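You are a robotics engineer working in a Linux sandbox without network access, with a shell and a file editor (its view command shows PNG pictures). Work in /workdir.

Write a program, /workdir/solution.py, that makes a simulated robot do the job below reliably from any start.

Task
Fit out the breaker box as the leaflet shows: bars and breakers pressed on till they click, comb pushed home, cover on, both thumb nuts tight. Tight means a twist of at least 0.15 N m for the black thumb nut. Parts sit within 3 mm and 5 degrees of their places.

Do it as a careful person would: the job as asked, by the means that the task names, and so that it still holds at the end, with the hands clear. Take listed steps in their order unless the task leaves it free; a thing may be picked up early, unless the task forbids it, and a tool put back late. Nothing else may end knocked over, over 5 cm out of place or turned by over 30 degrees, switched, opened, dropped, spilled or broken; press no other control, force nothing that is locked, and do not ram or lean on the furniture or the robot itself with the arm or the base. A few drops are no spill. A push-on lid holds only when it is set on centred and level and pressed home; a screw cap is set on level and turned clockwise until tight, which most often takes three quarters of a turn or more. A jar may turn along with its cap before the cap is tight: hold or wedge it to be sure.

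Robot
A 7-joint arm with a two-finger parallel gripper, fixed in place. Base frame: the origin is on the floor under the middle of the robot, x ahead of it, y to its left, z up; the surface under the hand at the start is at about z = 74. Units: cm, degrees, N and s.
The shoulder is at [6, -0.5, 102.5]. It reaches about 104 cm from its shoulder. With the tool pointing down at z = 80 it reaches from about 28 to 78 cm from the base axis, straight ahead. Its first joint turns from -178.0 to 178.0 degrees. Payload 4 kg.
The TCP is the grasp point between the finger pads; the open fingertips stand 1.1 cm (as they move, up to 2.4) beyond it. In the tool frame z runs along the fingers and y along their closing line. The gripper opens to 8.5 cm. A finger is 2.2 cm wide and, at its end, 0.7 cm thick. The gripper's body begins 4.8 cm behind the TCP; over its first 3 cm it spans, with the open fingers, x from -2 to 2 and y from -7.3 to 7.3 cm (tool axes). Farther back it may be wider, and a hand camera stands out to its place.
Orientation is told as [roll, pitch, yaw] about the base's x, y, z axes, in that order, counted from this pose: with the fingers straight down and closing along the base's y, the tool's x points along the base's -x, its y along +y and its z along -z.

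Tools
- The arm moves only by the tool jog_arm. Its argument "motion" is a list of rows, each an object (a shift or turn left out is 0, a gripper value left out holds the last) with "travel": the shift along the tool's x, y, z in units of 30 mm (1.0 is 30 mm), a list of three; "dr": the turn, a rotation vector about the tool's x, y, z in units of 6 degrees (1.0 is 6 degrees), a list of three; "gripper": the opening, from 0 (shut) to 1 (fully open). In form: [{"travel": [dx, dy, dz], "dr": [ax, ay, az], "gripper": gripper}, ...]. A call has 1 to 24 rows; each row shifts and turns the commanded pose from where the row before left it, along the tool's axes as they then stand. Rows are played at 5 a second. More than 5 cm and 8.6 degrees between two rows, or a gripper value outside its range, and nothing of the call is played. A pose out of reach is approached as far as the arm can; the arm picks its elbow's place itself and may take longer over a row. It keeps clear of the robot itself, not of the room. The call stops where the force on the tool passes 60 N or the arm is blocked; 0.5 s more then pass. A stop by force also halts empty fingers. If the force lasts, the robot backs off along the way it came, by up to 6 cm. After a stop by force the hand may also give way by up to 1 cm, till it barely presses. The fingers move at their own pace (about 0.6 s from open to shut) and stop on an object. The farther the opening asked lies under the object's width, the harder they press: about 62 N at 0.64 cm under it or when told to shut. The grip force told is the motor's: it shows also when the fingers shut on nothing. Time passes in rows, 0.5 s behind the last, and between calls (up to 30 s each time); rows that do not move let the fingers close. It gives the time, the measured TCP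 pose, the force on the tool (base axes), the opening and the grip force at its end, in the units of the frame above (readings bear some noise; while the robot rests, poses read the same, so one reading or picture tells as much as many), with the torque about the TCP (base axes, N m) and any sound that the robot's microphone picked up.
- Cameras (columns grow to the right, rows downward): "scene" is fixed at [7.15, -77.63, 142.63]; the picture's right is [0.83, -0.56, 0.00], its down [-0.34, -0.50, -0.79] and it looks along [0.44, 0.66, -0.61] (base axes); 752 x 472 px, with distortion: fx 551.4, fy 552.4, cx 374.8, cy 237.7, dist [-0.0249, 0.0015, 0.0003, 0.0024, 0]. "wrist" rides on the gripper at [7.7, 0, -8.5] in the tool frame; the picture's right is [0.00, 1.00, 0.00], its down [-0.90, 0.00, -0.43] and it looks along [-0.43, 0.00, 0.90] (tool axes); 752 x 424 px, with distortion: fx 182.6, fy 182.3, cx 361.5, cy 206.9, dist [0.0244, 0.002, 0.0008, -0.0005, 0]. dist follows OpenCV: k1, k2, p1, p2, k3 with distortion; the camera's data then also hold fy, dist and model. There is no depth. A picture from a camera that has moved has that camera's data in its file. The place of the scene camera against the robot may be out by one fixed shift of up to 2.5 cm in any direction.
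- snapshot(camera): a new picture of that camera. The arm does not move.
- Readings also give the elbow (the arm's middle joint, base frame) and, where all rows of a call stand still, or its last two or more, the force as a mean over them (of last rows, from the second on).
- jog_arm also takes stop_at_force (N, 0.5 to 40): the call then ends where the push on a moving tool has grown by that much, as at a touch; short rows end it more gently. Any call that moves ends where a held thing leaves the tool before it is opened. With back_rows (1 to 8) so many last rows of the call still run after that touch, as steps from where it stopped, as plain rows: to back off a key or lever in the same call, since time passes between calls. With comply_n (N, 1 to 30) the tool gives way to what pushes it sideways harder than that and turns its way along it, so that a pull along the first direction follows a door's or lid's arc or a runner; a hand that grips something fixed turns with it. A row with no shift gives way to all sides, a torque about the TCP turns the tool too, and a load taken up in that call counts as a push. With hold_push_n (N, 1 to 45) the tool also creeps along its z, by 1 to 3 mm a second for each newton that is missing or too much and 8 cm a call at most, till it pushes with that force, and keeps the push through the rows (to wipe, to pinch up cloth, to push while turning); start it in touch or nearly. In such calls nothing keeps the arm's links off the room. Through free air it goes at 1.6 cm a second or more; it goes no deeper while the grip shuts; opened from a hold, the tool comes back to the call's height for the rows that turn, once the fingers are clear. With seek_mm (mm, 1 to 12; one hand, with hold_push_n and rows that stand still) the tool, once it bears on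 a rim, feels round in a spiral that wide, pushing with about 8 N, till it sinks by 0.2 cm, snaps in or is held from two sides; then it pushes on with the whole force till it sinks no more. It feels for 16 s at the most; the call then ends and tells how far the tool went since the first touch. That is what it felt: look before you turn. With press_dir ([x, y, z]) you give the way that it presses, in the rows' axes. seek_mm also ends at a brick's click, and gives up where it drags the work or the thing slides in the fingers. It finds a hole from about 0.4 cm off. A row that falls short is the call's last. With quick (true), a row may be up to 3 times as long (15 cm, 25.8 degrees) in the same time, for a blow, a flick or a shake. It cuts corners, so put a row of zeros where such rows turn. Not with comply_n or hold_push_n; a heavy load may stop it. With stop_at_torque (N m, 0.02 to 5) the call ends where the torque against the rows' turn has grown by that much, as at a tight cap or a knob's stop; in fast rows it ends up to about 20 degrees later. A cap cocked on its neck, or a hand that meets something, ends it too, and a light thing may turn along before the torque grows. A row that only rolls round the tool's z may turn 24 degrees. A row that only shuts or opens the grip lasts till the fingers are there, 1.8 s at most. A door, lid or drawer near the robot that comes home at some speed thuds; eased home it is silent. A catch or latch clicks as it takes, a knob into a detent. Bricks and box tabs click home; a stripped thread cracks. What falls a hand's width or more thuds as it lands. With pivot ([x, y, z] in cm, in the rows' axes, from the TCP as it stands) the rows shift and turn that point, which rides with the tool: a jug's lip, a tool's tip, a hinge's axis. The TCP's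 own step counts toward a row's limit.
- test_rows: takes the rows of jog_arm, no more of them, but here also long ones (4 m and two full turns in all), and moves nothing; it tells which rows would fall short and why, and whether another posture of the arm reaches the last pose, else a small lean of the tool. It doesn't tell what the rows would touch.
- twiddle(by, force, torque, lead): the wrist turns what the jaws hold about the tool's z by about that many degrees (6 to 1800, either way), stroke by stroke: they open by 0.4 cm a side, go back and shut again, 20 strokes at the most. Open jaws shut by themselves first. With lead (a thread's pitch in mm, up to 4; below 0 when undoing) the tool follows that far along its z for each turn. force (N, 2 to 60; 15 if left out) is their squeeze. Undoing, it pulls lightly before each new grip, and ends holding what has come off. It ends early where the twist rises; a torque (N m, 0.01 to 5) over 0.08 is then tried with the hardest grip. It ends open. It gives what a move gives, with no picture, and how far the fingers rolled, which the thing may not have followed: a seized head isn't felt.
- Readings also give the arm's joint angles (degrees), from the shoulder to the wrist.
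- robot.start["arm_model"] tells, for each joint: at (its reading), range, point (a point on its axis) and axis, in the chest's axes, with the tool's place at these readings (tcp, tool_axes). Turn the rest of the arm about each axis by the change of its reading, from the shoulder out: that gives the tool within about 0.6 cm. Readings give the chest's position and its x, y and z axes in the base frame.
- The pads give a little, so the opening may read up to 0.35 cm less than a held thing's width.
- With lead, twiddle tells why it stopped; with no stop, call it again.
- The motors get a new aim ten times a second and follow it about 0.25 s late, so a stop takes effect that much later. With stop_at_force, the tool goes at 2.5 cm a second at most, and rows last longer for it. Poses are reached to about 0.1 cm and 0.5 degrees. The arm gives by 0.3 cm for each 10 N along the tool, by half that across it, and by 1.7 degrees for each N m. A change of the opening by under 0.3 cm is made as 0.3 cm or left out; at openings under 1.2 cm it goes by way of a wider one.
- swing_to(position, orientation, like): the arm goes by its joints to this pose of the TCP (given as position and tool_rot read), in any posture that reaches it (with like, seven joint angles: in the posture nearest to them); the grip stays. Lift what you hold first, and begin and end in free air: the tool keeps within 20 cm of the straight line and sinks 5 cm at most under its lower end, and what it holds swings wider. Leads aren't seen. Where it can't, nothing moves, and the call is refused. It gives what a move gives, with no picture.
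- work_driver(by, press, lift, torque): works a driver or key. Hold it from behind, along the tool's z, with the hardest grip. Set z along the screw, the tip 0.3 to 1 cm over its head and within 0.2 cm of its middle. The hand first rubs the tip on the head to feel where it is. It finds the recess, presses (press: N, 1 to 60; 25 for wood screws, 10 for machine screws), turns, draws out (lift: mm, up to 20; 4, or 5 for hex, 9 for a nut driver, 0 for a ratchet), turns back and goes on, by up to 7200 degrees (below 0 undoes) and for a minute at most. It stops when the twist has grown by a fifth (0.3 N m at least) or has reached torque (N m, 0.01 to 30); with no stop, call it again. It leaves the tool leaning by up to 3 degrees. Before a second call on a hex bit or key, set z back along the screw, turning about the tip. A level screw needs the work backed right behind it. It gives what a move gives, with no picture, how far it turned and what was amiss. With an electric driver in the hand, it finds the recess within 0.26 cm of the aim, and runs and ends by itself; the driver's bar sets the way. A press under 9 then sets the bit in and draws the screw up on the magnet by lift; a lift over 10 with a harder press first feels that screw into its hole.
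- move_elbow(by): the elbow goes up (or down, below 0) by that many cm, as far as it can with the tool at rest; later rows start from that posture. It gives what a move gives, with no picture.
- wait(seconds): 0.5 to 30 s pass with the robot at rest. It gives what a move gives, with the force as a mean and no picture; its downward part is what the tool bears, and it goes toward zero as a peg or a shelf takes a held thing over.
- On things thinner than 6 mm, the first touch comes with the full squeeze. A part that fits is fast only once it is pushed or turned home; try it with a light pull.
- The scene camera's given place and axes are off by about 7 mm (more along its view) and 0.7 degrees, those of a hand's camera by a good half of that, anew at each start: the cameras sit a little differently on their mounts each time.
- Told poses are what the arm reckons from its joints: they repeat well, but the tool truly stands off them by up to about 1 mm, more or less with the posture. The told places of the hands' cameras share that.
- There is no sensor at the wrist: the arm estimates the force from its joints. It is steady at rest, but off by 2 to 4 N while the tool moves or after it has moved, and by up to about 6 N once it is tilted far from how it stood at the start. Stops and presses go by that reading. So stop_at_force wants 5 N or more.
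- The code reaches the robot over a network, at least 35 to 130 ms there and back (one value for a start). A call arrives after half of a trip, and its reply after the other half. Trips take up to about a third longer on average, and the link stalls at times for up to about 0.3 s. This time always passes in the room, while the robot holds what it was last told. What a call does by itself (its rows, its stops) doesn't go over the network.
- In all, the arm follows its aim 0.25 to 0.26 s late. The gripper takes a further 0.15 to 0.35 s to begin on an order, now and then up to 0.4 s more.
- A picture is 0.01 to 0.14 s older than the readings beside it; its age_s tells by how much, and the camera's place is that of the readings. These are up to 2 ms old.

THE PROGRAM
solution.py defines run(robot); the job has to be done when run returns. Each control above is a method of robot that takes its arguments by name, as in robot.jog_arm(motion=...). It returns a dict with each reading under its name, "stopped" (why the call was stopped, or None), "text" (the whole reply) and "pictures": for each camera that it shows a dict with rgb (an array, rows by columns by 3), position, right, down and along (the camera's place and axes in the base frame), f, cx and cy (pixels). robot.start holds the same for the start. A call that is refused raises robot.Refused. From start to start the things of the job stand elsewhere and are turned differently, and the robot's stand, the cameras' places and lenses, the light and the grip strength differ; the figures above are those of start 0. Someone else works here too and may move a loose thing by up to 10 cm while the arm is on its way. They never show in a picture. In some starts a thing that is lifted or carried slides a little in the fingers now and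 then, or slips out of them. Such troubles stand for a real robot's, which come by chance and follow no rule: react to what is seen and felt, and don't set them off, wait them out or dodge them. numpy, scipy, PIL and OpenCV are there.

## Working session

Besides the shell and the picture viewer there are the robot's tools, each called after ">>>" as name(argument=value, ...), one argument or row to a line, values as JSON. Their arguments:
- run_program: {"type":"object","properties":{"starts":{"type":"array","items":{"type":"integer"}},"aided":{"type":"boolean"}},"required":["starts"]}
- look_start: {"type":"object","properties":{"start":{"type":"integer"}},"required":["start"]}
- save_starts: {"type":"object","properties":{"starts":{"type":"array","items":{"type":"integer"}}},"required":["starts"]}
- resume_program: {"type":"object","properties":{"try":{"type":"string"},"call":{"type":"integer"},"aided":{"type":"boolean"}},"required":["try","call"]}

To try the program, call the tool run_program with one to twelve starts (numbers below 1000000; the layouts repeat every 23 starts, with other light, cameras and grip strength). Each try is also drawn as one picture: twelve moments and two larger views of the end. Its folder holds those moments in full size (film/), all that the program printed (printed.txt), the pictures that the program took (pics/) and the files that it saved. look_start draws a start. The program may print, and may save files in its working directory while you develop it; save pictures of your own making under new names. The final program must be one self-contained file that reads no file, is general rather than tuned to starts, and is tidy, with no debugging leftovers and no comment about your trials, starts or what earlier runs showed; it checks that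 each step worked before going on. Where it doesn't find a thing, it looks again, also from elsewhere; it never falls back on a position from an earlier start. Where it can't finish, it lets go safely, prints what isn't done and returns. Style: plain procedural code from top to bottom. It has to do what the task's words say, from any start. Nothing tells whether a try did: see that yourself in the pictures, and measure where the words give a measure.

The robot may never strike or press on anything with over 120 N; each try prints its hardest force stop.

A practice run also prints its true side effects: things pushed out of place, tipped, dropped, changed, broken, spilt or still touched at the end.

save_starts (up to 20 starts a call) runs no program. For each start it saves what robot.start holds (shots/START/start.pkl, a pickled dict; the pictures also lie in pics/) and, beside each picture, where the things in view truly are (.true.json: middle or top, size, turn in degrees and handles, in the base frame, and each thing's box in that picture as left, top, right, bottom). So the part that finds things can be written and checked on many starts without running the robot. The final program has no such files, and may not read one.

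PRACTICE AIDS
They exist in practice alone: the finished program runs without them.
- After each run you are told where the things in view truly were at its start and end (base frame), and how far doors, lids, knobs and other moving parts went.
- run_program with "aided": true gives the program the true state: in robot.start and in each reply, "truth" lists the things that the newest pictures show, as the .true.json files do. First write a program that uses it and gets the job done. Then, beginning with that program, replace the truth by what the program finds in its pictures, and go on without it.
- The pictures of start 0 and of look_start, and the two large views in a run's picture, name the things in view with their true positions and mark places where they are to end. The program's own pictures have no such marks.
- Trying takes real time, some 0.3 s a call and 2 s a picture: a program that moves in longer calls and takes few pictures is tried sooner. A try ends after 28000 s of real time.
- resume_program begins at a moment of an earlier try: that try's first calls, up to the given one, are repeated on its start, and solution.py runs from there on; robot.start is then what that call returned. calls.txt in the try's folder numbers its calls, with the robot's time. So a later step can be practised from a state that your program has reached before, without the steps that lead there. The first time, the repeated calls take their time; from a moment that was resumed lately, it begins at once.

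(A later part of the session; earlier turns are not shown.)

```bash
cd /workdir; cat src/50_look.py src/60_plan.py
```

```text
# ---------------------------------------------------------------- looking

def take_view():
    take_readings(world['robot'].wait(seconds=0.5))
    return make_view(world['robot'].snapshot(camera='wrist')['pictures']['wrist'])


def view_from(x, y, height, yaw=180, lean=0):
    """A view with the camera about this high over x, y."""
    rotation = turn(Y, -lean) @ turn(Z, yaw) @ DOWN
    travel(in_the_clear(frame([x, y, TABLE_Z + height] - rotation @ CAMERA, rotation), bulk()))
    view = take_view()
    if world['held']:
        mask_out(view, SOLIDS[world['held']], world['poses'][world['held']])
    return view


def scan(ys, height):
    """Views along the strip of table in front of the stands."""
    ys = sorted(ys, reverse=bool(world['tcp'][1, 3] > np.mean(ys)))
    return [view_from(world['foot'] - 14, y, height, lean=13) for y in ys]


def identify(views, low, high, least, last):
    """Takes each lost thing that the views show well enough between y = low and high. One with a last pose may have fallen."""
    for name in [name for name in EASIEST_FIRST if name in world['lost']]:
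        quality, pose = find(name, views, np.array([world['front'], low]), np.array([world['foot'], high]))
        if name in last and name != 'base':
            there = middle_of(name, last[name])[1]
            for y in [there] + [y for y in np.arange(low + 16, high - 15, 16) if abs(y - there) > 8 and quality < 0.6]:
                fallen = find_fallen(name, views, shifted(last[name], (y - there) * Y))
                if fallen[0] > max(quality + 0.06 * ('nut' not in name), least + 0.08):
                    quality, pose = fallen
        if quality >= least and name == 'comb' and name in last and pose[2, 2] > 0.7:
            # Upside down it looks the same, so after a fall it is taken to be so and rolled by way of its back.
            if last[name][2, 3] > pose[2, 3] + 2.5 or last[name][2, 2] < -0.5:
                pose = pose @ frame(1.6 * Z, turn(Y, 180))
        if quality >= least:
            world['poses'][name] = pose
            world['lost'].remove(name)


def search():
    """Finds the lost things: near where they were, and then all along the table from several places.

    One that doesn't show and isn't needed yet keeps its last place till its turn comes.
    """
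    last = {name: world['poses'].pop(name) for name in world['lost'] if name in world['poses']}
    if last:
        places = [middle_of(name, pose)[1] for name, pose in last.items()]
        low, high = min(places), max(places)
        identify(scan(np.linspace(low - 8, high + 8, 3 + int((high - low) / 12)), 29), low - 15, high + 15, 0.4, last)
    for first, height, least in ((-44, 29, 0.4), (-51, 25, 0.37), (-48, 33, 0.31)):
        if world['lost']:
            identify(scan(np.arange(first, 58, 15.5), height), -64, 64, least, last)
    for name in [name for name in last if name in world['lost'] and name != world['part']]:
        world['poses'][name] = last[name]
        world['lost'].remove(name)
    if world['lost']:
        raise Stuck('not found: ' + ', '.join(world['lost']))


def calibrate(high, close):
    """Finds how the camera truly sits on the hand, from views of the base; True if they then all agree."""
    results = []
    for shift in sorted(np.mgrid[-1:2, -1:2, 0:1].reshape(3, -1).T, key=np.linalg.norm):
        world['mount'] = frame(0.8 * shift)
        poses = fit(world['poses'], high, (8, 4, 2))
        for reaches in ((12, 8, 4), (6, 3, 2, 2)):
            poses = fit(poses, high + close, reaches, calibrate=True)
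        results.append((min(support('base', poses['base'], [view])[0] for view in close), world['mount'], poses))
        if results[-1][0] > 0.7:
            break
    agreement, world['mount'], world['poses'] = max(results, key=lambda result: result[0])
    return agreement > 0.55


def survey():
    """Finds the table's free strip, the base, the camera's place and all the parts."""
    unwind()
    for _ in range(3):
        high = [view_from(59, y, 44, lean=15) for y in sorted((-30, 0, 30), reverse=bool(world['tcp'][1, 3] > 0))]
        world['front'], world['foot'] = find_strip(high)
        for view in high:
            balance(view)
        world.update({'poses': {}, 'lost': ['base']})
        identify(high, -50, 50, 0.28, {})
        search()
        x, world['middle stand'] = world['poses']['base'][:2, 3]
        close = [view_from(min(x, world['foot'] - 13), world['middle stand'], height, yaw)
                 for yaw, height in ((90, 31), (90, 21), (270, 21), (270, 31))]
        if calibrate(high, close):
            break
    world['lost'] = list(SEATS)
    search()


def look(*names):
    """Refines the poses of the held thing, the named ones and those nearby.

    Returns False if one was not where it had been; it has then been searched for.
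    """
    view, poses, held = take_view(), world['poses'], world['held']
    if held:
        poses[held] = refine(held, poses[held], [view], 0 if 'nut' in held else 0.78)[0]
        world['in hand'] = inverse(world['tcp']) @ poses[held]
    for name, pose in list(poses.items()):
        if name != held and (name in names or np.hypot(*(pose - world['tcp'])[:2, 3]) < 18):
            fitted, quality, edges = refine(name, pose, [view], 0.45 if name not in names else 0.55 if name == 'base' else 0.7)
            least = (0.42 if name in names else 0.25 * (edges > 60)) * 0.6 ** world['doubts'].get(name, 0)
            if quality < least:
                world['lost'].append(name)
                world['doubts'][name] = world['doubts'].get(name, 0) + 1
            elif name in names or quality > 0.6 and edges > 60:
                poses[name] = fitted
    if not world['lost']:
        return True
    search()
    return False


# ---------------------------------------------------------------- planning grasps

def grip_faces(name):
    """Where the pads may hold a thing: closing axis, box, leans about that axis, shifts along x, and how poor a hold it is."""
    slight, steep = [0, 15, -15, 25, -25], [35, 40, 45, 50, 55]
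    if 'bar' in name:
        all_round = [quarter + lean for quarter in (0, 90, 180, 270) for lean in slight + steep]
        flanks = [side + lean for side in (0, 180) for lean in slight + [40, -40]]
        return [(1, block(-2.8, 2.8, -0.7, 0.7, 0.55, 1.4), slight, [0], 0),
                (0, block(-2.8, 2.8, -0.7, 0.7, 0, 1.4), all_round, [0], 0),
                (2, block(-2.8, 2.8, -0.7, 0.7, 0, 2.2), flanks, [0], 0),
                (1, block(-2.8, 2.8, -0.7, 0.7, 0.3, 1.4), [180, 160, 200, 140, 220], [0, 1.7, -1.7], 8),
                (2, block(-2.8, 2.8, -0.4, 0.4, 0, 2.2), flanks, [1.7, -1.7], 8)]
    if 'nut' in name:
        return [(1, block(-1.24, 1.24, -1.24, 1.24, 0.1, 1.4), slight, [0], 0),
                (1, block(-1.4, 1.4, -1.24, 1.24, 0, 1.5), [45, 55, 90, 135, 180, -45, -55, -90, -135], [0], 8)]
    if name == 'comb':
        return [(1, block(-5.5, 5.5, -0.64, 0.64, 0.55, 1.6), slight, [0, 2.5, -2.5], 0),
                (1, block(-5.5, 5.5, -0.64, 0.64, 0.55, 1.6), slight + [40, -40], [4.3, -4.3], 12),
                (1, block(-5.5, 5.5, -0.64, 0.64, 0, 0.6), [180, 160, 200], [0, 2.5, -2.5, 4.3, -4.3], 8),
                (2, block(-5.5, 5.5, -0.6, 0.6, 0, 1.6), [0, 20, -20, 180, 160, 200], [0, 2.5, -2.5, 4.3, -4.3], 8)]
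    if name == 'cover':
        return [(1, block(-4.45, 4.45, 3.15, 4.55, 4.3, 5.5), slight + [8, -8], [0, 1.5, -1.5, 3, -3], 0)]
    if name == 'base':
        return [(1, block(-8.2, 8.2, -1.75, 1.75, 0.8, 1.4), slight, [0], 0)]
    half, fan = MODELS[name][0, 1], np.arange(-105, 106, 15)
    sideways = [side * lean for side in (1, -1) for lean in steep + [65, 75, 90]]
    return [(1, block(-half, half, -2.25, 2.25, 4.5, 6.4), slight + sideways, [0.35 * (half < 1)], 0),
            (0, block(-half, half, -2.25, 2.25, 4.9, 6.4), slight, [0], 0),
            (1, block(-0.45, 0.45, -2.25, 2.25, 4.5, 6.4), [60, 75, 90, 105, -60, -75, -90, -105], [0], 12),
            (0, block(-half, half, -4, 4, 0, 4.5), np.arange(0, 360, 22.5), [0], 12),
            (2, block(-0.45, 0.45, 2.4, 4.6, 0, 4.5), fan, [0], 12),
            (2, block(-0.45, 0.45, -4.6, -2.4, 0, 4.5), fan + 180, [0], 12)]


def grasps(name):
    """The tool's poses in a thing's frame, each with the width held and with what it costs to take and to mount the thing so."""
    found = []
    for axis, box, leans, shifts, handicap in grip_faces(name):
        low, high, closing = np.array(box[0:6:2]), np.array(box[1:6:2]), np.eye(3)[axis]
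        width = high[axis] - low[axis]
        for lean in leans:
            way = turn(closing, lean) @ (-Y if axis == 2 else -Z)
            side = np.sign(way) * (np.abs(way) > 0.5) * (high - low < 4)
            if axis == 1 and abs(lean) < 120:
                side[2] = -1
            margin = 0.15 if abs(lean) < 30 else 0.22
            tip = (low + high) / 2 + side * ((high - low) / 2 - margin - 1.1 * np.sqrt(np.abs(1 - way ** 2)))
            for shift in shifts:
                mounting = 0.3 * abs(lean) + abs(shift) if name in ('comb', 'cover') else 0 if lean == 0 else np.inf
                mounting += np.inf if handicap or axis != 1 else 0
                position = tip + shift * X * (side[0] == 0) - fingertip(width) * way
                for sign in (1, -1):
                    tool = frame(position, np.column_stack([np.cross(sign * closing, way), sign * closing, way]))
                    found += [{'tool': frame(rotation=turn(Z, spin)) @ tool, 'width': width, 'handicap': handicap, 'mounting': mounting}
                              for spin in range(0, 180 if 'nut' in name else 1, 30)]
    return found


def makeshift(name, holds, maps):
    """Those of the grasps, moved back or aside, that have room while both pads still get a fair hold on the thing."""
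    pad, found = np.mgrid[-1:1.1:0.25, 0:1, -2.6:0:0.25].reshape(3, -1).T, []
    for hold in holds:
        for aside, back in np.mgrid[-0.7:1:0.7, 0:1.3:0.55].reshape(2, -1).T:
            tool = hold['tool'] @ frame((aside, 0, -back))
            inside, outside = ([within(MODELS[name], apply(tool, pad + (0, side * half, fingertip(hold['width'])))).sum()
                                for side in (1, -1)] for half in hold['width'] / 2 + np.array([-0.15, 0.15]))
            if min(inside) >= 12 and not any(outside):
                found.append(dict(hold, tool=tool, mounting=np.inf, handicap=hold['handicap'] + 6 + 150 / min(inside)))
    tools = np.array([hold['tool'] for hold in found]).reshape(1, -1, 4, 4)
    return [hold for hold, cost in zip(found, hold_costs(world['poses'][name] @ tools, found, maps)[0]) if cost < np.inf]


def roll_touches():
    """Like grasps: the tool's poses with the open fingertips, between the teeth, on the edge of a toppled comb."""
    found = []
    for lying, point, edge, degrees in COMB_ROLLS:
        _, ahead, up = turn(X, lying)
        for sign in (1, -1):
            tool = frame(point + 1.1 * ahead + fingertip(2.9) * up, np.column_stack([sign * ahead, sign * X, -up]))
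            found.append({'tool': tool, 'width': 1.7, 'handicap': 0, 'mounting': 0, 'roll': (point, edge, degrees)})
    return found


def askew(hold, pose, degrees):
    """The grasp of a thing at a pose, picked up with the hand tipped so that one finger is lower than the other."""
    tip = fingertip(hold['width'])
    room = apply(pose @ hold['tool'], [(-1.1, 0, tip), (1.1, 0, tip)])[:, 2].min() - TABLE_Z - 0.1
    tool = hold['tool'] @ frame(min(0, max(room, 0) - (hold['width'] / 2 + 1.3) * np.sin(np.radians(abs(degrees)))) * Z)
    return dict(hold, tool=tool, pick=tool @ frame(tip * Z, turn(X, degrees)) @ frame(-tip * Z))


def map_cells(points):
    return np.clip(10 * points[..., 0], 0, 1199).astype(np.int32), np.clip(10 * points[..., 1] + 900, 0, 1799).astype(np.int32)


def height_maps(*ignored):
    """The heights of the table and the things in cells of 1 mm, with the things widened by a narrow and a wide margin."""
    heights = np.full((1200, 1800), TABLE_Z, np.float32)
    heights[:int(10 * world['front']) + 5] -= 4
    boxes = [box for solids, pose in bodies_but(*ignored) for box in apply(pose, corners(solids))]
    for box in sorted(boxes, key=lambda box: box[:, 2].max()):
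        cv2.fillConvexPoly(heights, cv2.convexHull(np.column_stack(map_cells(box)[::-1])), box[:, 2].max())
    return [cv2.dilate(heights, np.ones((size, size))) for size in (3, 11)]


def hold_costs(tools, holds, maps, lift=TRAVEL_Z - TABLE_Z, collision=np.inf, leeway=0):
    """How awkward it is to come down into tool poses, of which each row has one for each grasp.

    leeway: how far the hand may reach beyond the line of the stands' feet.
    """
    tilt, roll, rolling = tilt_of(tools), np.abs(roll_of(tools)), np.array(['roll' in hold for hold in holds])
    reach = np.minimum(spare_reach(tools), spare_reach(frame(lift * Z) @ tools)) - 3 * rolling
    slope = np.abs(tools[..., 2, 1])
    costs = tilt / 15 + np.maximum(roll - 110, 0) / 12 + 15 * (roll > 155) + 1.5 * np.maximum(4 - reach, 0)
    costs += 30 * slope * (slope > 0.3) + [hold.get('handicap', 0) for hold in holds]
    costs[(tilt > np.where(rolling, 15, 57)) | (slope > 0.72) | (reach < 0.6)] = np.inf
    for width in {hold['width'] for hold in holds}:
        shut, wide = hand_solids(width), hand_solids(min(width + 1.2, 8.5))
        fingers, body = surface(np.vstack([shut[:10], wide[:10]]), 0.75), surface(wide[10:], 1.5)
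        for k in [k for k, hold in enumerate(holds) if hold['width'] == width]:
            for stride in (13, 1):
                rows = np.flatnonzero(np.isfinite(costs[:, k]))
                turned = tools[rows, k].astype(np.float32).transpose(0, 2, 1)
                near, far = (points[::stride].astype(np.float32) @ turned[:, :3, :3] + turned[:, 3:, :3] for points in (fingers, body))
                tight, loose, bulky = ((points[..., 2] - heights[map_cells(points)]).min(1, initial=9)
                                       for points, heights in ((near, maps[0]), (near, maps[1]), (far, maps[1])))
                gap = np.minimum(stand_gap(near).min(1, initial=9), stand_gap(far).min(1, initial=9))
                costs[rows, k] += np.where((tight < 0.03) | (bulky < 0.4) | (gap < 0.3 - leeway), collision, 0)
                if stride == 1:
                    costs[rows, k] += 5 * (loose < 0.03) + 3 * np.maximum(1.4 - np.minimum(bulky, gap), 0)
    return costs


def free_places(name, rests, maps):
    """A sample of the poses where the thing could rest on the table with room round it."""
    draw = np.random.default_rng(world['plans'])
    spots = np.mgrid[world['front'] + 2:world['foot']:1.5, -56:56:1.5, 0:1].reshape(3, -1).T
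    for blocked in world['blocked']:
        spots = spots[np.hypot(*(spots - blocked)[:, :2].T) > 6]
    places, room = [], (0.8, 4, 4) if name == 'comb' and len(rests) > 1 else 0.8      # a comb needs room to roll
    for rotation in [turn(Z, yaw) @ rest for rest in rests for yaw in range(0, 360, 15)]:
        box = corners(MODELS[name]).reshape(-1, 3)
        low, high = box.min(0) - room, box.max(0) + room
        pose = resting(name, rotation)
        rim = apply(pose, surface(np.array([block(*np.c_[low, high].ravel())]), 1.2))
        rim = rim[rim[:, 2] < rim[:, 2].min() + 0.1] * [1, 1, 0]
        free = spots[(maps[1][map_cells(spots[:, None] + rim)] == TABLE_Z).all(1) & (spots[:, 0] + rim[:, 0].max() < world['foot'])]
        places += [shifted(pose, spot) for spot in draw.permutation(free)[:max(60 // len(rests), 20)]]
    return np.array(places).reshape(-1, 4, 4)


def edge_costs(places):
    """Places near the table's edge are worse: what slips there may fall to the floor."""
    return 0.7 * np.maximum(world['front'] + SAFE_DEPTH - places[:, 0, 3], 0)


def seats(name):
    """The thing's seat in the base's frame, in each turn that leaves it looking the same."""
    step = 30 if 'nut' in name else 180 if 'bar' in name else 360
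    return [frame(SEATS[name], turn(Z, spin)) for spin in range(0, 360, step)]


def plan(name, ignored=(), away_from=None, leeway=None):
    """The next move of a thing: a grasp, and either its seat or a place on the table to take it anew.

    With away_from, the move that puts it out of the way of that other thing. With a leeway, makeshift
    grasps are tried too. None if there is no way.
    """
    world['plans'] += 1
    pose, holds, maps = world['poses'][name], grasps(name), height_maps(name, *ignored)
    goals = np.array([world['poses']['base'] @ seat for seat in seats(name)])
    rests = RESTS[name][:1] if name in ('comb', 'cover') else RESTS[name]
    if leeway is not None:
        holds += makeshift(name, holds, maps)
    toppled = name == 'comb' and pose[2, 2] < 0.5
    if toppled:
        holds, goals, rests = [dict(hold, mounting=np.inf) for hold in holds] + roll_touches(), pose[None], RESTS[name]
    elif 'bar' not in name and pose[2, 2] < 0.7:
        rests = rests + [turn(X, 90), turn(X, 180 if 'nut' in name else -90)]
    tools = np.array([hold['tool'] for hold in holds])
    # A light thing may be taken with the fingers askew: it turns to them as they shut.
    picks = [[askew(hold, pose, degrees) for hold in holds] for degrees in (0, 13, -13)]
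    here = hold_costs(pose @ np.array([[hold['pick'] for hold in row] for row in picks]), holds, maps, leeway=leeway or 0)
    here[1:] += [np.inf if name == 'cover' or toppled else 7 if hold['width'] < 2.6 else 25 for hold in holds]
    if middle_of(name, pose)[2] > TABLE_Z + 1.25:
        here[:, ['roll' in hold for hold in holds]] = np.inf
    for missed in world['missed']:
        here += [[8 * np.allclose(hold['pick'], missed, atol=0.05) for hold in row] for row in picks]
    holds, here = [picks[row][k] for k, row in enumerate(here.argmin(0))], here.min(0)
    ends = np.array([[hold['mounting'] for hold in holds]], float)
    if not toppled:
        ends = ends + hold_costs(goals[:, None] @ tools, holds, maps, TRAVEL_Z - goals[0, 2, 3], 0)
    ends -= min(ends.min(), 99)
    places, stage = np.zeros((0, 4, 4)), np.zeros((0, len(holds)))
    if away_from is not None or (here + ends).min() > 6:
        places = free_places(name, rests, maps)
        stage = 1.5 * hold_costs(places[:, None] @ tools, holds, maps) + edge_costs(places)[:, None]
    distance = np.linalg.norm(places[:, :2, 3] - pose[:2, 3], axis=1)
    rest = np.full(len(places), np.inf)
    for _ in range(3):
        onward = np.minimum(ends.min(0), (stage + rest[:, None]).min(0, initial=np.inf))
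        rest = 10 + (stage + onward).min(1)
    if away_from is not None:
        ends += np.inf
        gap = np.linalg.norm(places[:, :2, 3] - middle_of(away_from, world['poses'][away_from])[:2], axis=1)
        rest += np.where(gap < (22 if away_from == 'base' else 14), np.inf, -0.3 * np.minimum(gap, 30))
    totals = here + np.vstack([ends, stage + (rest + 0.03 * distance)[:, None]])
    targets = np.concatenate([goals, places])
    for _ in range(15):
        row, k = np.unravel_index(totals.argmin(), totals.shape)
        pick = pose @ holds[k]['pick']
        if not np.isfinite(totals[row, k]):
            break
        if not within_reach(pick):
            totals[:, k] = np.inf
        elif not within_reach(pick, targets[row] @ tools[k]):
            totals[np.abs(targets[:, :3, :3] - targets[row, :3, :3]).max((1, 2)) < 0.3, k] = np.inf
        else:
            return dict(holds[k], name=name, place=targets[row], seat=seats(name)[row] if row < len(goals) else None)
    return None


def plan_with_room(name):
    """The thing's next move or, where it is hemmed in, the move of a neighbour that makes room."""
    move_now = plan(name)
    middle = middle_of(name, world['poses'][name])
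    loose = sorted((other for other in world['poses'] if other not in (name, 'base', 'cover')),
                   key=lambda other: np.hypot(*(middle_of(other, world['poses'][other]) - middle)[:2]))
    for group in [[other] for other in loose[:3]] + [loose[:2], loose[:4], loose]:
        if not move_now and group and plan(name, ignored=group):
            move_now = next(filter(None, (plan(other, away_from=name) for other in group)), None)
    return move_now or plan(name, leeway=0) or plan(name, leeway=4)


def plan_push(name):
    """The first and the last pose of the shut fingers for pushing a thing a little way toward free room."""
    pose, maps, draw = world['poses'][name], height_maps(name), np.random.default_rng(world['plans'])
    points, middle = apply(pose, surface(MODELS[name], 0.4)), middle_of(name, pose)
    pushes, costs = [], []
    for way in [turn(Z, yaw) @ X for yaw in range(0, 360, 30)]:
        moved = points + 3 * way
        cost = 30 * np.maximum(maps[0][map_cells(moved)] - moved[:, 2], 0).mean() + draw.uniform(0, 4)
        cost += 2 * abs(moved[:, 0].mean() - (world['front'] + world['foot']) / 2) + 20 * (stand_gap(moved).min() < 0)
        behind = middle + way * (((points - middle) @ way).min() - 1.8)
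        for height in np.linspace(middle[2] - 0.3, points[:, 2].max() - 0.5, 3):
            for roll, tilt in np.mgrid[-90:91:45, 0:31:15].reshape(2, -1).T:
                start = tool_pose(np.r_[behind[:2], height], roll, -tilt * Y) @ frame(-fingertip(0) * Z)
                pushes.append((start, shifted(start, 4 * way)))
                costs.append(cost + height - middle[2])
    costs += hold_costs(np.array(pushes), [{'width': 0}] * 2, maps).sum(1)
    for row in np.argsort(costs)[:15]:
        if np.isfinite(costs[row]) and within_reach(*pushes[row]):
            return pushes[row]
    raise Stuck('no way to take the ' + name)
```

```bash
cd /workdir; cat src/32_fit.py src/34_find.py src/36_fallen.py
```

```text
def bodies_but(*names):
    return [(SOLIDS[name], pose) for name, pose in world['poses'].items() if name not in names]


def edge_equations(view, name, pose, reach):
    """Misfits of a thing's edges in a picture, their weights, and how they change with its pose and the camera's."""
    edges = expected_edges(view, SOLIDS[name], pose, bodies_but(name))
    if not len(edges['points']):
        return np.zeros(0), np.zeros(0), np.zeros(0), np.zeros((0, 12))
    misfit, strength = find_edges(view, edges, reach)
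    points = edges['points']
    gradient = ((project(view, points[:, None] + 0.01 * np.eye(3)) - edges['pixels'][:, None])
                * edges['across'][:, None]).sum(2) * 100
    rates = []
    for sign, axes in ((1, pose), (-1, view['told'] @ world['mount'])):
        along = sign * gradient @ axes[:3, :3]
        rates += [along, np.radians(np.cross(apply(inverse(axes), points), along))]
    plainness = np.clip(np.linalg.norm(edges['contrast'], axis=1), 0.4, 1) * edges['clearness']
    return misfit, np.clip(strength / 0.5, 0, 1) * (strength > 0.08), plainness, np.hstack(rates)


def fit(poses, views, reaches, slack=ON_TABLE, axes=np.eye(3), calibrate=False):
    """Refines poses by the edges in the views. slack: how far shifts and turns about the given axes may go."""
    poses, size = dict(poses), 6 * len(poses) + 6
    prior, gone = np.zeros((size, size)), np.zeros(size)
    for k, pose in enumerate(poses.values()):
        own = np.kron(np.eye(2), axes.T @ pose[:3, :3]) / np.array(slack)[:, None]
        prior[6 * k:6 * k + 6, 6 * k:6 * k + 6] = own.T @ own
    prior[-6:, -6:] = np.diag(np.array([0.25] * 3 + [0.4] * 3) ** -2.0) * (1 if calibrate else 1e12)
    for reach in reaches:
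        misfits, weights, rates = [], [], []
        for k, (name, pose) in enumerate(poses.items()):
            for view in views:
                misfit, weight, plainness, rate = edge_equations(view, name, pose, reach)
                wide = np.zeros((len(rate), size))
                wide[:, 6 * k:6 * k + 6], wide[:, -6:] = rate[:, :6], rate[:, 6:]
                misfits.append(misfit), weights.append(weight * np.sqrt(plainness)), rates.append(wide)
        misfit, weight, rate = np.concatenate(misfits), np.concatenate(weights), np.vstack(rates)
        step = np.zeros(size)
        for softness in (1, 0.6, 0.4, 0.3, 0.3):
            trust = weight / (1 + ((misfit - rate @ step) / (softness * reach)) ** 2)
            step = np.linalg.solve((rate.T * trust) @ rate + prior, (rate.T * trust) @ misfit - prior @ gone)
        gone += step
        poses = {name: pose @ nudge(step[6 * k:6 * k + 6]) for k, (name, pose) in enumerate(poses.items())}
        world['mount'] = world['mount'] @ nudge(step[-6:])
    return poses


def edge_shares(name, pose, views):
    """The share of a thing's expected edges that the views show: over all of them, and over those across
    the direction where it is least; and the number of those edges."""
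    misfit, weight, plainness, rate = (np.concatenate(part) for part in zip(
        *[edge_equations(view, name, pose, 2) for view in views]))
    shown, ways = plainness * np.minimum(2 * weight, 1) * np.exp(-0.5 * misfit ** 2), unit(rate[:, :3])
    shares = np.linalg.solve((ways.T * plainness) @ ways + np.eye(3), (ways.T * shown) @ ways + 0.4 * np.eye(3))
    return shown.sum() / (plainness.sum() + 2), np.linalg.eigvals(shares).real.min(), len(misfit)


def support(name, pose, views):
    """The share of a thing's expected edges that the views show, and the number of those edges."""
    return edge_shares(name, pose, views)[::2]


def refine(name, pose, views, enough):
    """A thing's pose, support and count of edges: where it is thought to be, unless it fits clearly better nearby."""
    held = name == world['held']
    axes = world['tcp'][:3, :3] if held else np.eye(3)
    first = fit({name: pose}, views, (4, 3, 2, 2), FIRM_IN_HAND if held else ON_TABLE, axes)[name]
    options = [(first, *support(name, first, views))]
    shifts = 0.45 * (np.mgrid[-1:2, 0:1, 0:4] if held else np.mgrid[-1:2, -1:2, 0:1]).reshape(3, -1).T
    for degrees in (0, 8, -8):
        if max(option[1] for option in options) > enough:
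            break
        for shift in shifts:
            start = frame(pose[:3, 3] + axes @ shift, turn(axes[:, 1 if held else 2], degrees) @ pose[:3, :3])
            other = fit({name: start}, views, (4, 3, 2, 2), LOOSE_IN_HAND if held else ON_TABLE, axes)[name]
            quality, edges = support(name, other, views)
            if quality > max(options[0][1] + 0.08, 0.4) and edges > 0.7 * options[0][2]:
                options.append((other, quality, edges))
    return max(options, key=lambda option: option[1])


# ---------------------------------------------------------------- finding things

def tones(colours):
    """Colours on a scale where differences in brightness and in hue count about alike."""
    logs = np.log(colours + 0.15)
    return np.stack([logs.mean(-1), 1.5 * (logs[..., 0] - logs[..., 1]), 1.5 * (logs[..., 2] - logs[..., 1])], -1)


def table_grid(low, high, cell=CELL):
    xs, ys = np.arange(low[0], high[0], cell), np.arange(low[1], high[1], cell)
    return np.stack(np.meshgrid(xs, ys, [TABLE_Z], indexing='ij'), -1)[:, :, 0]


def top_view(views, grid):
    """The tones at a grid of points, each mostly from the pictures that look straightest down on it."""
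    total, weights = 1e-16 * np.ones(3), 1e-16
    for view in views:
        pixels, rays = project(view, grid), eye(view) - grid
        weight = (sample(view['free'], pixels) * rays[..., 2] ** 4 / (rays ** 2).sum(-1) ** 4)[..., None]
        total, weights = total + weight * sample(view['image'], pixels), weights + weight
    return tones(total / weights).astype(np.float32)


def from_above(name, pose, points):
    """The points moved up or down onto a thing or the table, and the paints there."""
    origin = np.array([0, 0, TABLE_Z + 1e4])
    depth, owner, paint, _ = cast(origin, points * [1, 1, 0] - 1e4 * Z, [(SOLIDS[name], pose)])
    return np.c_[points[:, :2], TABLE_Z + np.round(1e4 * (1 - np.where(owner == 0, depth, 1)), 1)], paint


def template(name, rotation):
    """A resting thing from above: points with their tones, and pairs of points across edges with their contrasts."""
    pose = resting(name, rotation)
    wanted = tones(PAINTS * np.where(np.arange(len(PAINTS)) == TABLE, 0.75, 1)[:, None]).astype(np.float32)
    draw = np.random.default_rng(0)
    half = apply(pose, corners(SOLIDS[name]).reshape(-1, 3))[:, :2].max(0) + 0.9
    points, paint = from_above(name, pose, table_grid(-half, half).reshape(-1, 3))
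    if name != 'base':
        points[paint == TABLE, 2] = np.percentile(points[paint != TABLE, 2], 70, method='nearest')
    share = np.bincount(paint)[paint] ** -0.3
    shaded = ('grey' in name or 'black' in name) and rotation[2, 2] > 0.9   # hardly stands out from its own shadow
    share *= (paint != TABLE) | (not shaded)
    chosen = draw.choice(len(points), 120, p=share / share.sum())
    edge, ways = outline(SOLIDS[name], np.zeros(3), 0.2)
    edge, across = apply(pose, edge), np.cross(ways @ rotation.T, Z)
    (one, first), (other, second) = (from_above(name, pose, edge + s * across) for s in (0.3, -0.3))
    one[:, 2] = other[:, 2] = np.maximum(one[:, 2], other[:, 2])
    contrast = wanted[first] - wanted[second]
    plain = (np.abs(one[:, 2] - edge[:, 2]) < 0.1) & (np.linalg.norm(contrast, axis=1) > 0.2)
    plain &= (first != TABLE) & (second != TABLE) | (not shaded)
    pairs = draw.choice(np.flatnonzero(plain), 100)
    return np.vstack([points[chosen], one[pairs], other[pairs]]), wanted[paint[chosen]], unit(contrast[pairs])


def resemblance(seen, wanted):
    """1 where rows of tones equal those wanted but for their brightness, 0 for bare table."""
    light = seen[..., 0].mean(-1), wanted[:, 0].mean()
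    count = len(wanted)
    both = seen.reshape(seen.shape[:-2] + (-1,)) @ wanted.ravel() - count * light[0] * light[1]
    power = np.einsum('...ij,...ij', seen, seen) + (wanted ** 2).sum() - count * (light[0] ** 2 + light[1] ** 2)
    return 2 * both / power - 0.4 * np.maximum(np.abs(light[0] - light[1]) - 0.25, 0)


def candidates(name, rest, views, low, high):
    """Poses between low and high where the colours suit a thing that rests this way, with scores, the best first."""
    radius = np.linalg.norm(np.ptp(corners(SOLIDS[name]), axis=(0, 1))) / 2
    rim, stride = int((radius + 2) / CELL), 3 if radius > 9 else 2
    cells = table_grid(low - rim * CELL, high + rim * CELL)
    columns = cells.shape[1]
    spots = np.arange(cells.size // 3).reshape(cells.shape[:2])[rim:-rim:stride, rim:-rim:stride].ravel()
    cells = cells.reshape(-1, 3)
    taken = height_maps(name)[0][map_cells(cells)] > TABLE_Z + 0.5
    box = apply(resting(name, rest), corners(SOLIDS[name]).reshape(-1, 3))
    footprint = np.mgrid[-1:2, -1:2, 0:1].reshape(3, -1).T * (box.max(0) - 0.6)
    points, wanted, contrast = template(name, rest)
    levels, layer = np.unique(points[:, 2], return_inverse=True)
    maps = np.concatenate([top_view(views, cells + (z - TABLE_Z) * Z) for z in levels])
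    around = (np.arange(-1, 2)[:, None] * columns + np.arange(-1, 2)).ravel()
    found = []
    for yaw in range(0, 1 if 'nut' in name else 360, 5 if radius > 9 else 10):
        offsets, under = (np.round(where @ turn(Z, yaw).T / CELL).astype(int) @ [columns, 1, 0] for where in (points, footprint))
        offsets += layer * len(cells)
        free = spots[~taken[spots[:, None] + under].any(1)]
        if not len(free):
            continue
        rough = resemblance(maps.take(free[:, None] + offsets[:40], 0), wanted[:40])
        best = np.unique(free[np.argsort(rough)[-90:], None] + around)
        area, one, other = np.split(maps.take(best[:, None] + offsets, 0), (len(wanted), -len(contrast)), 1)
        steps = np.einsum('nij,ij->ni', one - other, contrast)
        scores = 0.4 * resemblance(area, wanted) + 0.6 * (steps / (np.abs(steps) + 0.12)).mean(1)
        found += [(scores[k], yaw, cells[best[k], :2]) for k in np.argsort(scores)[-200:]]
    distinct = []
    for score, yaw, spot in sorted(found, key=lambda entry: -entry[0])[:4000]:
        if len(distinct) < 8 and all(np.hypot(*(spot - other[2])) > 0.15 * radius + 0.5
                                     or abs(wrap(yaw - other[1])) > 25 for other in distinct):
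            distinct.append((score, yaw, spot))
    return [(score, resting(name, turn(Z, yaw) @ rest, *spot)) for score, yaw, spot in distinct]


def nearest_views(views, point, count):
    return sorted(views, key=lambda view: np.linalg.norm(eye(view) - point) + 99 * (1 - sample(view['free'], project(view, point))))[:count]


def right_way_round(name, pose, views):
    """The pose or its half turn: whichever has the lever, the teeth or the label where the views show it."""
    if name == 'base' or 'bar' in name or 'nut' in name:
        return pose
    on_back = name == 'comb' and abs(pose[2, 1]) > 0.7
    both = [pose, pose @ (frame(1.6 * Z, turn(Y, 180)) if on_back else frame(rotation=turn(Z, 180)))]
    if pose[2, 2] < 0.9:
        return max(both, key=lambda pose: support(name, pose, views)[0])
    solids = SOLIDS[name]
    marks = solids[1:2] if name == 'cover' else solids[1:] if name == 'comb' else solids[7:8]
    spread = np.mgrid[0.15:0.9:0.1, 0.15:0.9:0.1, 1:2].reshape(3, -1).T[:, None]
    points = (marks[:, 0:6:2] + spread * (marks[:, 1:6:2] - marks[:, 0:6:2])).reshape(-1, 3)
    contrast = tones(PAINTS[int(marks[0, 6])]) - tones(PAINTS[TABLE if name == 'comb' else int(solids[0, 6])])
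    return max(both, key=lambda pose: top_view(views, apply(pose, points)).mean(0) @ contrast)


def colour_evidence(name, pose, views):
    """From 1 to -1: whether the views show a thing's colours at a pose, or those of what would be behind it."""
    points, votes = apply(pose, surface(SOLIDS[name], 0.45)), [[0.0]]
    points += 0.1 * (middle_of(name, pose) - points)
    for view in views:
        pixels, rays = project(view, points), points - eye(view)
        _, owner, paint, _ = cast(eye(view), rays, [(SOLIDS[name], pose)] + bodies_but(name))
        behind = cast(eye(view), rays, bodies_but(name))[2]
        seen = tones(sample(view['image'], pixels))
        own, other = ((((seen - tones(shade)) * [0.6, 1, 1]) ** 2).sum(1) for shade in (PAINTS[paint], 0.85 * PAINTS[behind]))
        votes.append(((other - own) / (other + own + 0.05))[(owner == 0) & (sample(view['free'], pixels) > 0.99)])
    return np.concatenate(votes).mean()


def belief(name, pose, views):
    """A thing's support by edges, cut down where the colours speak against it."""
    return np.mean(edge_shares(name, pose, views)[:2]) * np.clip(1 + 1.5 * colour_evidence(name, pose, views), 0, 1)


def find(name, views, low, high):
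    """Searches the views for a thing on the table between low and high; returns its support and its pose."""
    results = []
    for kind, rest in enumerate(RESTS[name]):
        for rank, (score, pose) in enumerate(candidates(name, rest, views, low, high)):
            score -= 0.22 * (kind > (0 if name == 'comb' or 'breaker' in name else 1 if 'bar' in name else 2))
            if results and max(result[0] for result in results) > score + (0.5 if rank else 0.85):
                break
            near = nearest_views(views, pose[:3, 3], 3)
            pose = fit({name: pose}, near, (5, 3, 2))[name]
            results.append((score + support(name, pose, near)[0], pose))
    if not results:
        return 0.0, None
    pose = max(results, key=lambda result: result[0])[1]
    near = nearest_views(views, pose[:3, 3], 3)
    pose = refine(name, pose, near, 0.65)[0]
    pose = fit({name: right_way_round(name, pose, near[:2])}, near, (2, 2))[name]
    return belief(name, pose, near), pose


def find_strip(views):
    """The x of the table's front edge and of the foot of the leaflet stands."""
    grid = table_grid((28, -55), (95, 55))
    seen = top_view(views, grid)
    shown = sum(sample(view['free'], project(view, grid)) for view in views) > 0
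    step = (seen[3:] - seen[:-3]) * (shown[3:] & shown[:-3])[..., None]
    warmer = step[..., 1] - step[..., 2]
    xs = grid[:-3, 0, 0] + 1.5 * CELL
    front = xs[np.clip(step[..., 0] - warmer, -0.6, 0.6).mean(1).argmax()]
    foot = np.clip(step[..., 0] + warmer, -0.2, 0.2).mean(1) * (np.abs(xs - front - 25) < 7)
    return front, xs[np.argmax(foot > 0.75 * foot.max())]


# ---------------------------------------------------------------- finding fallen things

def within(solids, points):
    """Whether each of the points lies in one of the solids."""
    boxed = ((points[:, None] > solids[:, 0:6:2]) & (points[:, None] < solids[:, 1:6:2])).all(2)
    radial = np.linalg.norm(points[:, None, :2] - (solids[:, 0:4:2] + solids[:, 1:4:2]) / 2, axis=2)
    return (boxed & ((solids[:, 7] == 0) | (radial < (solids[:, 1] - solids[:, 0]) / 2))).any(1)


def probes(name):
    """Random points about a thing's middle: on its outer edges, each with the edge's direction and the
    normals of the two faces that meet there, and within it, each with its paint."""
    solids, draw, middle = MODELS[name], np.random.default_rng(0), middle_of(name, np.eye(4))
    points, ways = outline(solids, np.zeros(3), 0.1)
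    first = np.where(np.abs(ways[:, 2:]) > 0.5, X, np.cross(ways, Z))
    second = np.cross(ways, first)
    signs = np.array([(1, 1), (1, -1), (-1, 1), (-1, -1)])
    filled = np.array([within(solids, points - 0.02 * (a * first + b * second)) for a, b in signs])
    signs = signs[filled.argmax(0)]
    edges = np.stack([points - middle, ways, signs[:, :1] * first, signs[:, 1:] * second], 1)[filled.sum(0) == 1]
    axis = np.abs(edges[:, 1]).argmax(1)
    share = np.bincount(axis)[axis] ** -0.5
    cloud = draw.uniform(solids[:, 0:6:2].min(0) + 0.15, solids[:, 1:6:2].max(0) - 0.15, (3000, 3))
    cloud = cloud[within(solids, cloud)][:60]
    paints = solids[np.argmax([within(solid[None], cloud) for solid in solids], 0), 6].astype(int)
    return edges[draw.choice(len(edges), 120, False, share / share.sum())], cloud - middle, paints


def clues(name, view, grid):
    """A view as seen on a grid on the table: its edges that no known thing accounts for, in three
    sharpnesses and eight directions, and how well each paint suits it."""
    pixels, origin = project(view, grid), eye(view)
    shown = sample(view['free'], pixels)
    seen = cv2.GaussianBlur(tones(sample(view['image'], pixels)).astype(np.float32), (0, 0), 0.8)
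    _, owner, paint, normal = cast(origin, (grid - origin)[::2, ::2].reshape(-1, 3), bodies_but(name))
    known = np.c_[owner, paint, normal].reshape(*grid[::2, ::2].shape[:2], 5).astype(np.float32)
    known = cv2.resize(known, grid.shape[1::-1], interpolation=cv2.INTER_NEAREST)
    known[..., 0] += 50 * (grid[..., 0] < world['front']) + 100 * (grid[..., 0] > world['foot'])
    explained = cv2.morphologyEx(known, cv2.MORPH_GRADIENT, np.ones((3, 3))).max(2) > 0.1
    trust = np.where(explained, 0.25, 1) * cv2.erode(shown, np.ones((5, 5)))
    slopes = np.array(np.gradient(seen * [1, 1.5, 1.5], axis=(0, 1)))
    normals = np.array([turn(Z, 22.5 * k)[:2, 1] for k in range(8)])
    strength = np.linalg.norm(np.tensordot(normals, slopes, 1), axis=-1).astype(np.float32)
    edges = []
    for k, (nx, ny) in enumerate(normals):
        end = np.round([3 * nx, -3 * ny]).astype(int)
        stroke = cv2.line(np.zeros((7, 7), np.float32), (3 + end).tolist(), (3 - end).tolist(), 1)
        ridge = cv2.filter2D(strength[k] - strength[k - 4], -1, stroke / stroke.sum())
        ridge = np.maximum(ridge - np.maximum(cv2.morphologyEx(ridge, cv2.MORPH_OPEN, np.ones((7, 7))), 0), 0)
        ridge = trust * ridge / (ridge + 0.02)
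        wide = [cv2.GaussianBlur(cv2.dilate(ridge, np.ones((size, size))), (0, 0), 0.4 * size + 0.4) for size in (5, 3, 1)]
        edges.append([each - 0.7 * cv2.blur(each, (41, 41)) for each in wide])
    off = seen - tones(PAINTS)[:, None, None]
    leeway = 0.15 + 0.3 * np.linalg.norm(tones(PAINTS)[:, 1:], axis=1)[:, None, None]
    misfit = (np.maximum(np.abs(off[..., 0] + 0.15) - 0.45, 0) / 0.25) ** 2 + (off[..., 1:] ** 2).sum(-1) / leeway ** 2
    colours = (2 / (1 + misfit) - 1) * shown * (known[..., 1] != np.arange(len(PAINTS))[:, None, None])
    return np.array(edges, np.float32).swapaxes(0, 1), colours.astype(np.float32)


def clue_scores(middles, rotations, marks, sights, grid, heights, level, share):
    """How well the clues suit a thing at many poses, less what it would sink into other things."""
    edges, cloud, paints = (part[:int(len(part) * share)] for part in marks)
    points, ways, first, second, inner = (
        np.einsum('nij,kj->ink', rotations.astype(np.float32), part.astype(np.float32), optimize=True)
        for part in (*edges.swapaxes(0, 1), cloud))
    total = 0
    for origin, edge_maps, colour_maps in sights:
        start = (middles - origin).T[..., None].astype(np.float32)
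        rays, spots = points + start, []
        for ray in (rays, inner + start):
            spot = ray[:2] * (np.float32((TABLE_Z - origin[2]) / FINE_CELL) / ray[2])
            spot += np.float32((origin - grid[0, 0])[:2, None, None] / FINE_CELL + 0.5)
            spots.append([np.clip(spot[k].astype(np.int32), 0, grid.shape[k] - 1) for k in (0, 1)])
        way = ways[:2] - rays[:2] * (ways[2] / rays[2])
        direction = (np.arctan2(way[1], way[0]) * np.float32(8 / np.pi) + np.float32(16.5)).astype(np.int32) % 8
        facing = [(normal * rays).sum(0) < 0 for normal in (first, second)]
        weight = np.minimum(np.hypot(*way), 1) * ((facing[0] | facing[1]) - np.float32(0.5) * (facing[0] & facing[1]))
        total = total + (weight * edge_maps[level][direction, spots[0][0], spots[0][1]]).sum(1) / (weight.sum(1) + 0.1)
        total = total + 0.5 * colour_maps[paints, spots[1][0], spots[1][1]].mean(1)
    placed = middles[:, None].astype(np.float32) + np.moveaxis(points, 0, 2)
    gaps = placed[..., 2] - heights[map_cells(placed)]
    return total / len(sights) - 0.3 * np.clip(-gaps - 0.3, 0, 1).mean(1) - 0.1 * np.maximum(gaps.min(1) - 1, 0)


def best_and_varied(scores, middles, rotations, count):
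    """The indices of the best poses, with no more than a twentieth of them about one spot and with one side up."""
    order = np.argsort(-scores)
    kinds = (middles[order, :2] // 4) @ (10, 10000) + np.c_[rotations[order, 2], -rotations[order, 2]].argmax(1)
    grouped = np.argsort(kinds, kind='stable')
    rank = np.arange(len(kinds)) - np.searchsorted(kinds[grouped], kinds[grouped])
    return order[np.sort(grouped[rank < count / 20])][:count]


def fallen_hints(name, views, last):
    """Scores and likely poses of a thing that fell from its last pose: many are drawn at random, and the best are bred."""
    draw, marks, heights, count = np.random.default_rng(world['plans']), probes(name), height_maps(name)[0], 200000
    centre = middle_of(name, last) * [1, 1, 0]
    grid = table_grid(centre[:2] - 26, centre[:2] + 26, FINE_CELL)
    scene = marks, [(eye(view), *clues(name, view, grid)) for view in views], grid, heights
    rests = [turn(X, angle) for angle in (0, 0, 90, 180, 270)] + [turn(Y, angle) for angle in (90, 90, -90, -90)]
    rests, spreads = (rests[:1], [0.1]) if name == 'cover' else (rests, [0, 0.2, 0.5])
    rests = np.array([turn(Z, yaw) @ rest for rest in rests for yaw in range(0, 360, 3)] + [last[:3, :3]] * 100)
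    tips = Rotation.from_rotvec(draw.normal(0, 1, (count, 3)) * draw.choice(spreads, (count, 1)))
    rotations = tips.as_matrix() @ draw.choice(rests, count)
    middles = centre + draw.normal(0, 1, (count, 3)) * draw.choice([2, 5, 8], (count, 1)) * [1, 1, 0]
    scores = np.zeros(count)
    for part in np.array_split(np.arange(count), count // 2000):
        points = middles[part, None] + marks[0][:40, 0] @ rotations[part].swapaxes(1, 2)
        lowest, highest = TABLE_Z - points[..., 2].min(1), (heights[map_cells(points)] - points[..., 2]).max(1)
        middles[part, 2] = lowest + np.clip(draw.uniform(-0.3, 1.6, len(part)), 0, 1) * np.maximum(highest - lowest, 0)
        scores[part] = clue_scores(middles[part], rotations[part], *scene, 0, 0.4)
    radius = np.linalg.norm(marks[0][:, 0], axis=1).max()
    for level, keep, reach, rounds in ((0, 2000, 0.6, 12), (0, 600, 0.4, 25), (1, 300, 0.25, 30), (2, 160, 0.12, 30)):
        best = best_and_varied(scores, middles, rotations, keep)
        middles, rotations = middles[best], rotations[best]
        scores = clue_scores(middles, rotations, *scene, level, 1)
        for _ in range(rounds):
            steps = draw.normal(0, reach, (2, len(best), 3)) * (draw.random((2, len(best), 3)) < 0.5)
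            tried = middles + steps[0], Rotation.from_rotvec(1.5 * steps[1] / radius).as_matrix() @ rotations
            new = clue_scores(*tried, *scene, level, 1)
            better = new > scores
            middles[better], rotations[better], scores[better] = tried[0][better], tried[1][better], new[better]
    hints = []
    for k in best_and_varied(scores, middles, rotations, 40):
        pose = frame(middles[k], rotations[k]) @ frame(-middle_of(name, np.eye(4)))
        if not any(alike(pose, other, 1, 20) for _, other in hints):
            hints.append((scores[k], pose))
    return hints


def laid_flat(name, pose):
    """The pose on the table, on the side that is nearest to being its lowest."""
    up = max([*pose[:3, :3].T, *-pose[:3, :3].T], key=lambda axis: axis[2])
    level = turn(unit(np.cross(up, Z)), np.degrees(np.arccos(min(up[2], 1))))
    return resting(name, level @ pose[:3, :3], *middle_of(name, pose)[:2])


def settle(name, hints, views):
    """Fits each hint (a score, a pose and a slack) to the views; returns the pose that then suits them best."""
    results = []
    for score, pose, slack in hints:
        pose = fit({name: pose}, views, (4, 3, 3, 2, 2), slack)[name]
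        sunk = max(0, TABLE_Z - 0.3 - apply(pose, surface(SOLIDS[name], 1))[:, 2].min())
        score += sum(edge_shares(name, pose, views)[:2]) + 0.5 * colour_evidence(name, pose, views) - sunk
        results.append((score, pose))
    return max(results, key=lambda result: result[0])[1]


def find_fallen(name, views, last):
    """Like find, for a thing that may lie in any way, on or against other things, near its last pose."""
    views = nearest_views(views, middle_of(name, last), 3)
    pose = settle(name, [(0.7 * score, hint, FALLEN) for score, hint in fallen_hints(name, views, last)], views)
    middle = frame(middle_of(name, np.eye(4)))
    flips = [pose @ middle @ frame(rotation=turn(Z, yaw) @ turn(X, roll)) @ inverse(middle)
             for yaw in (0, 180) for roll in range(0, 1 if name == 'cover' else 360, 90)]
    pose = settle(name, [(0, flip, FALLEN) for flip in flips] + [(0.15, laid_flat(name, flip), ON_TABLE) for flip in flips], views)
    if 'nut' in name:
        pose = pose @ frame(rotation=turn(Z, heading(pose[2, :3]) - 90))
    elif 'bar' in name:
        pose = pose @ frame(rotation=turn(Z, 180 * (pose[2, 1] < 0)))
    elif pose[2, 2] > 0.9:
        pose = fit({name: right_way_round(name, pose, views[:2])}, views, (2, 2), FALLEN)[name]
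    return belief(name, pose, views), pose
```

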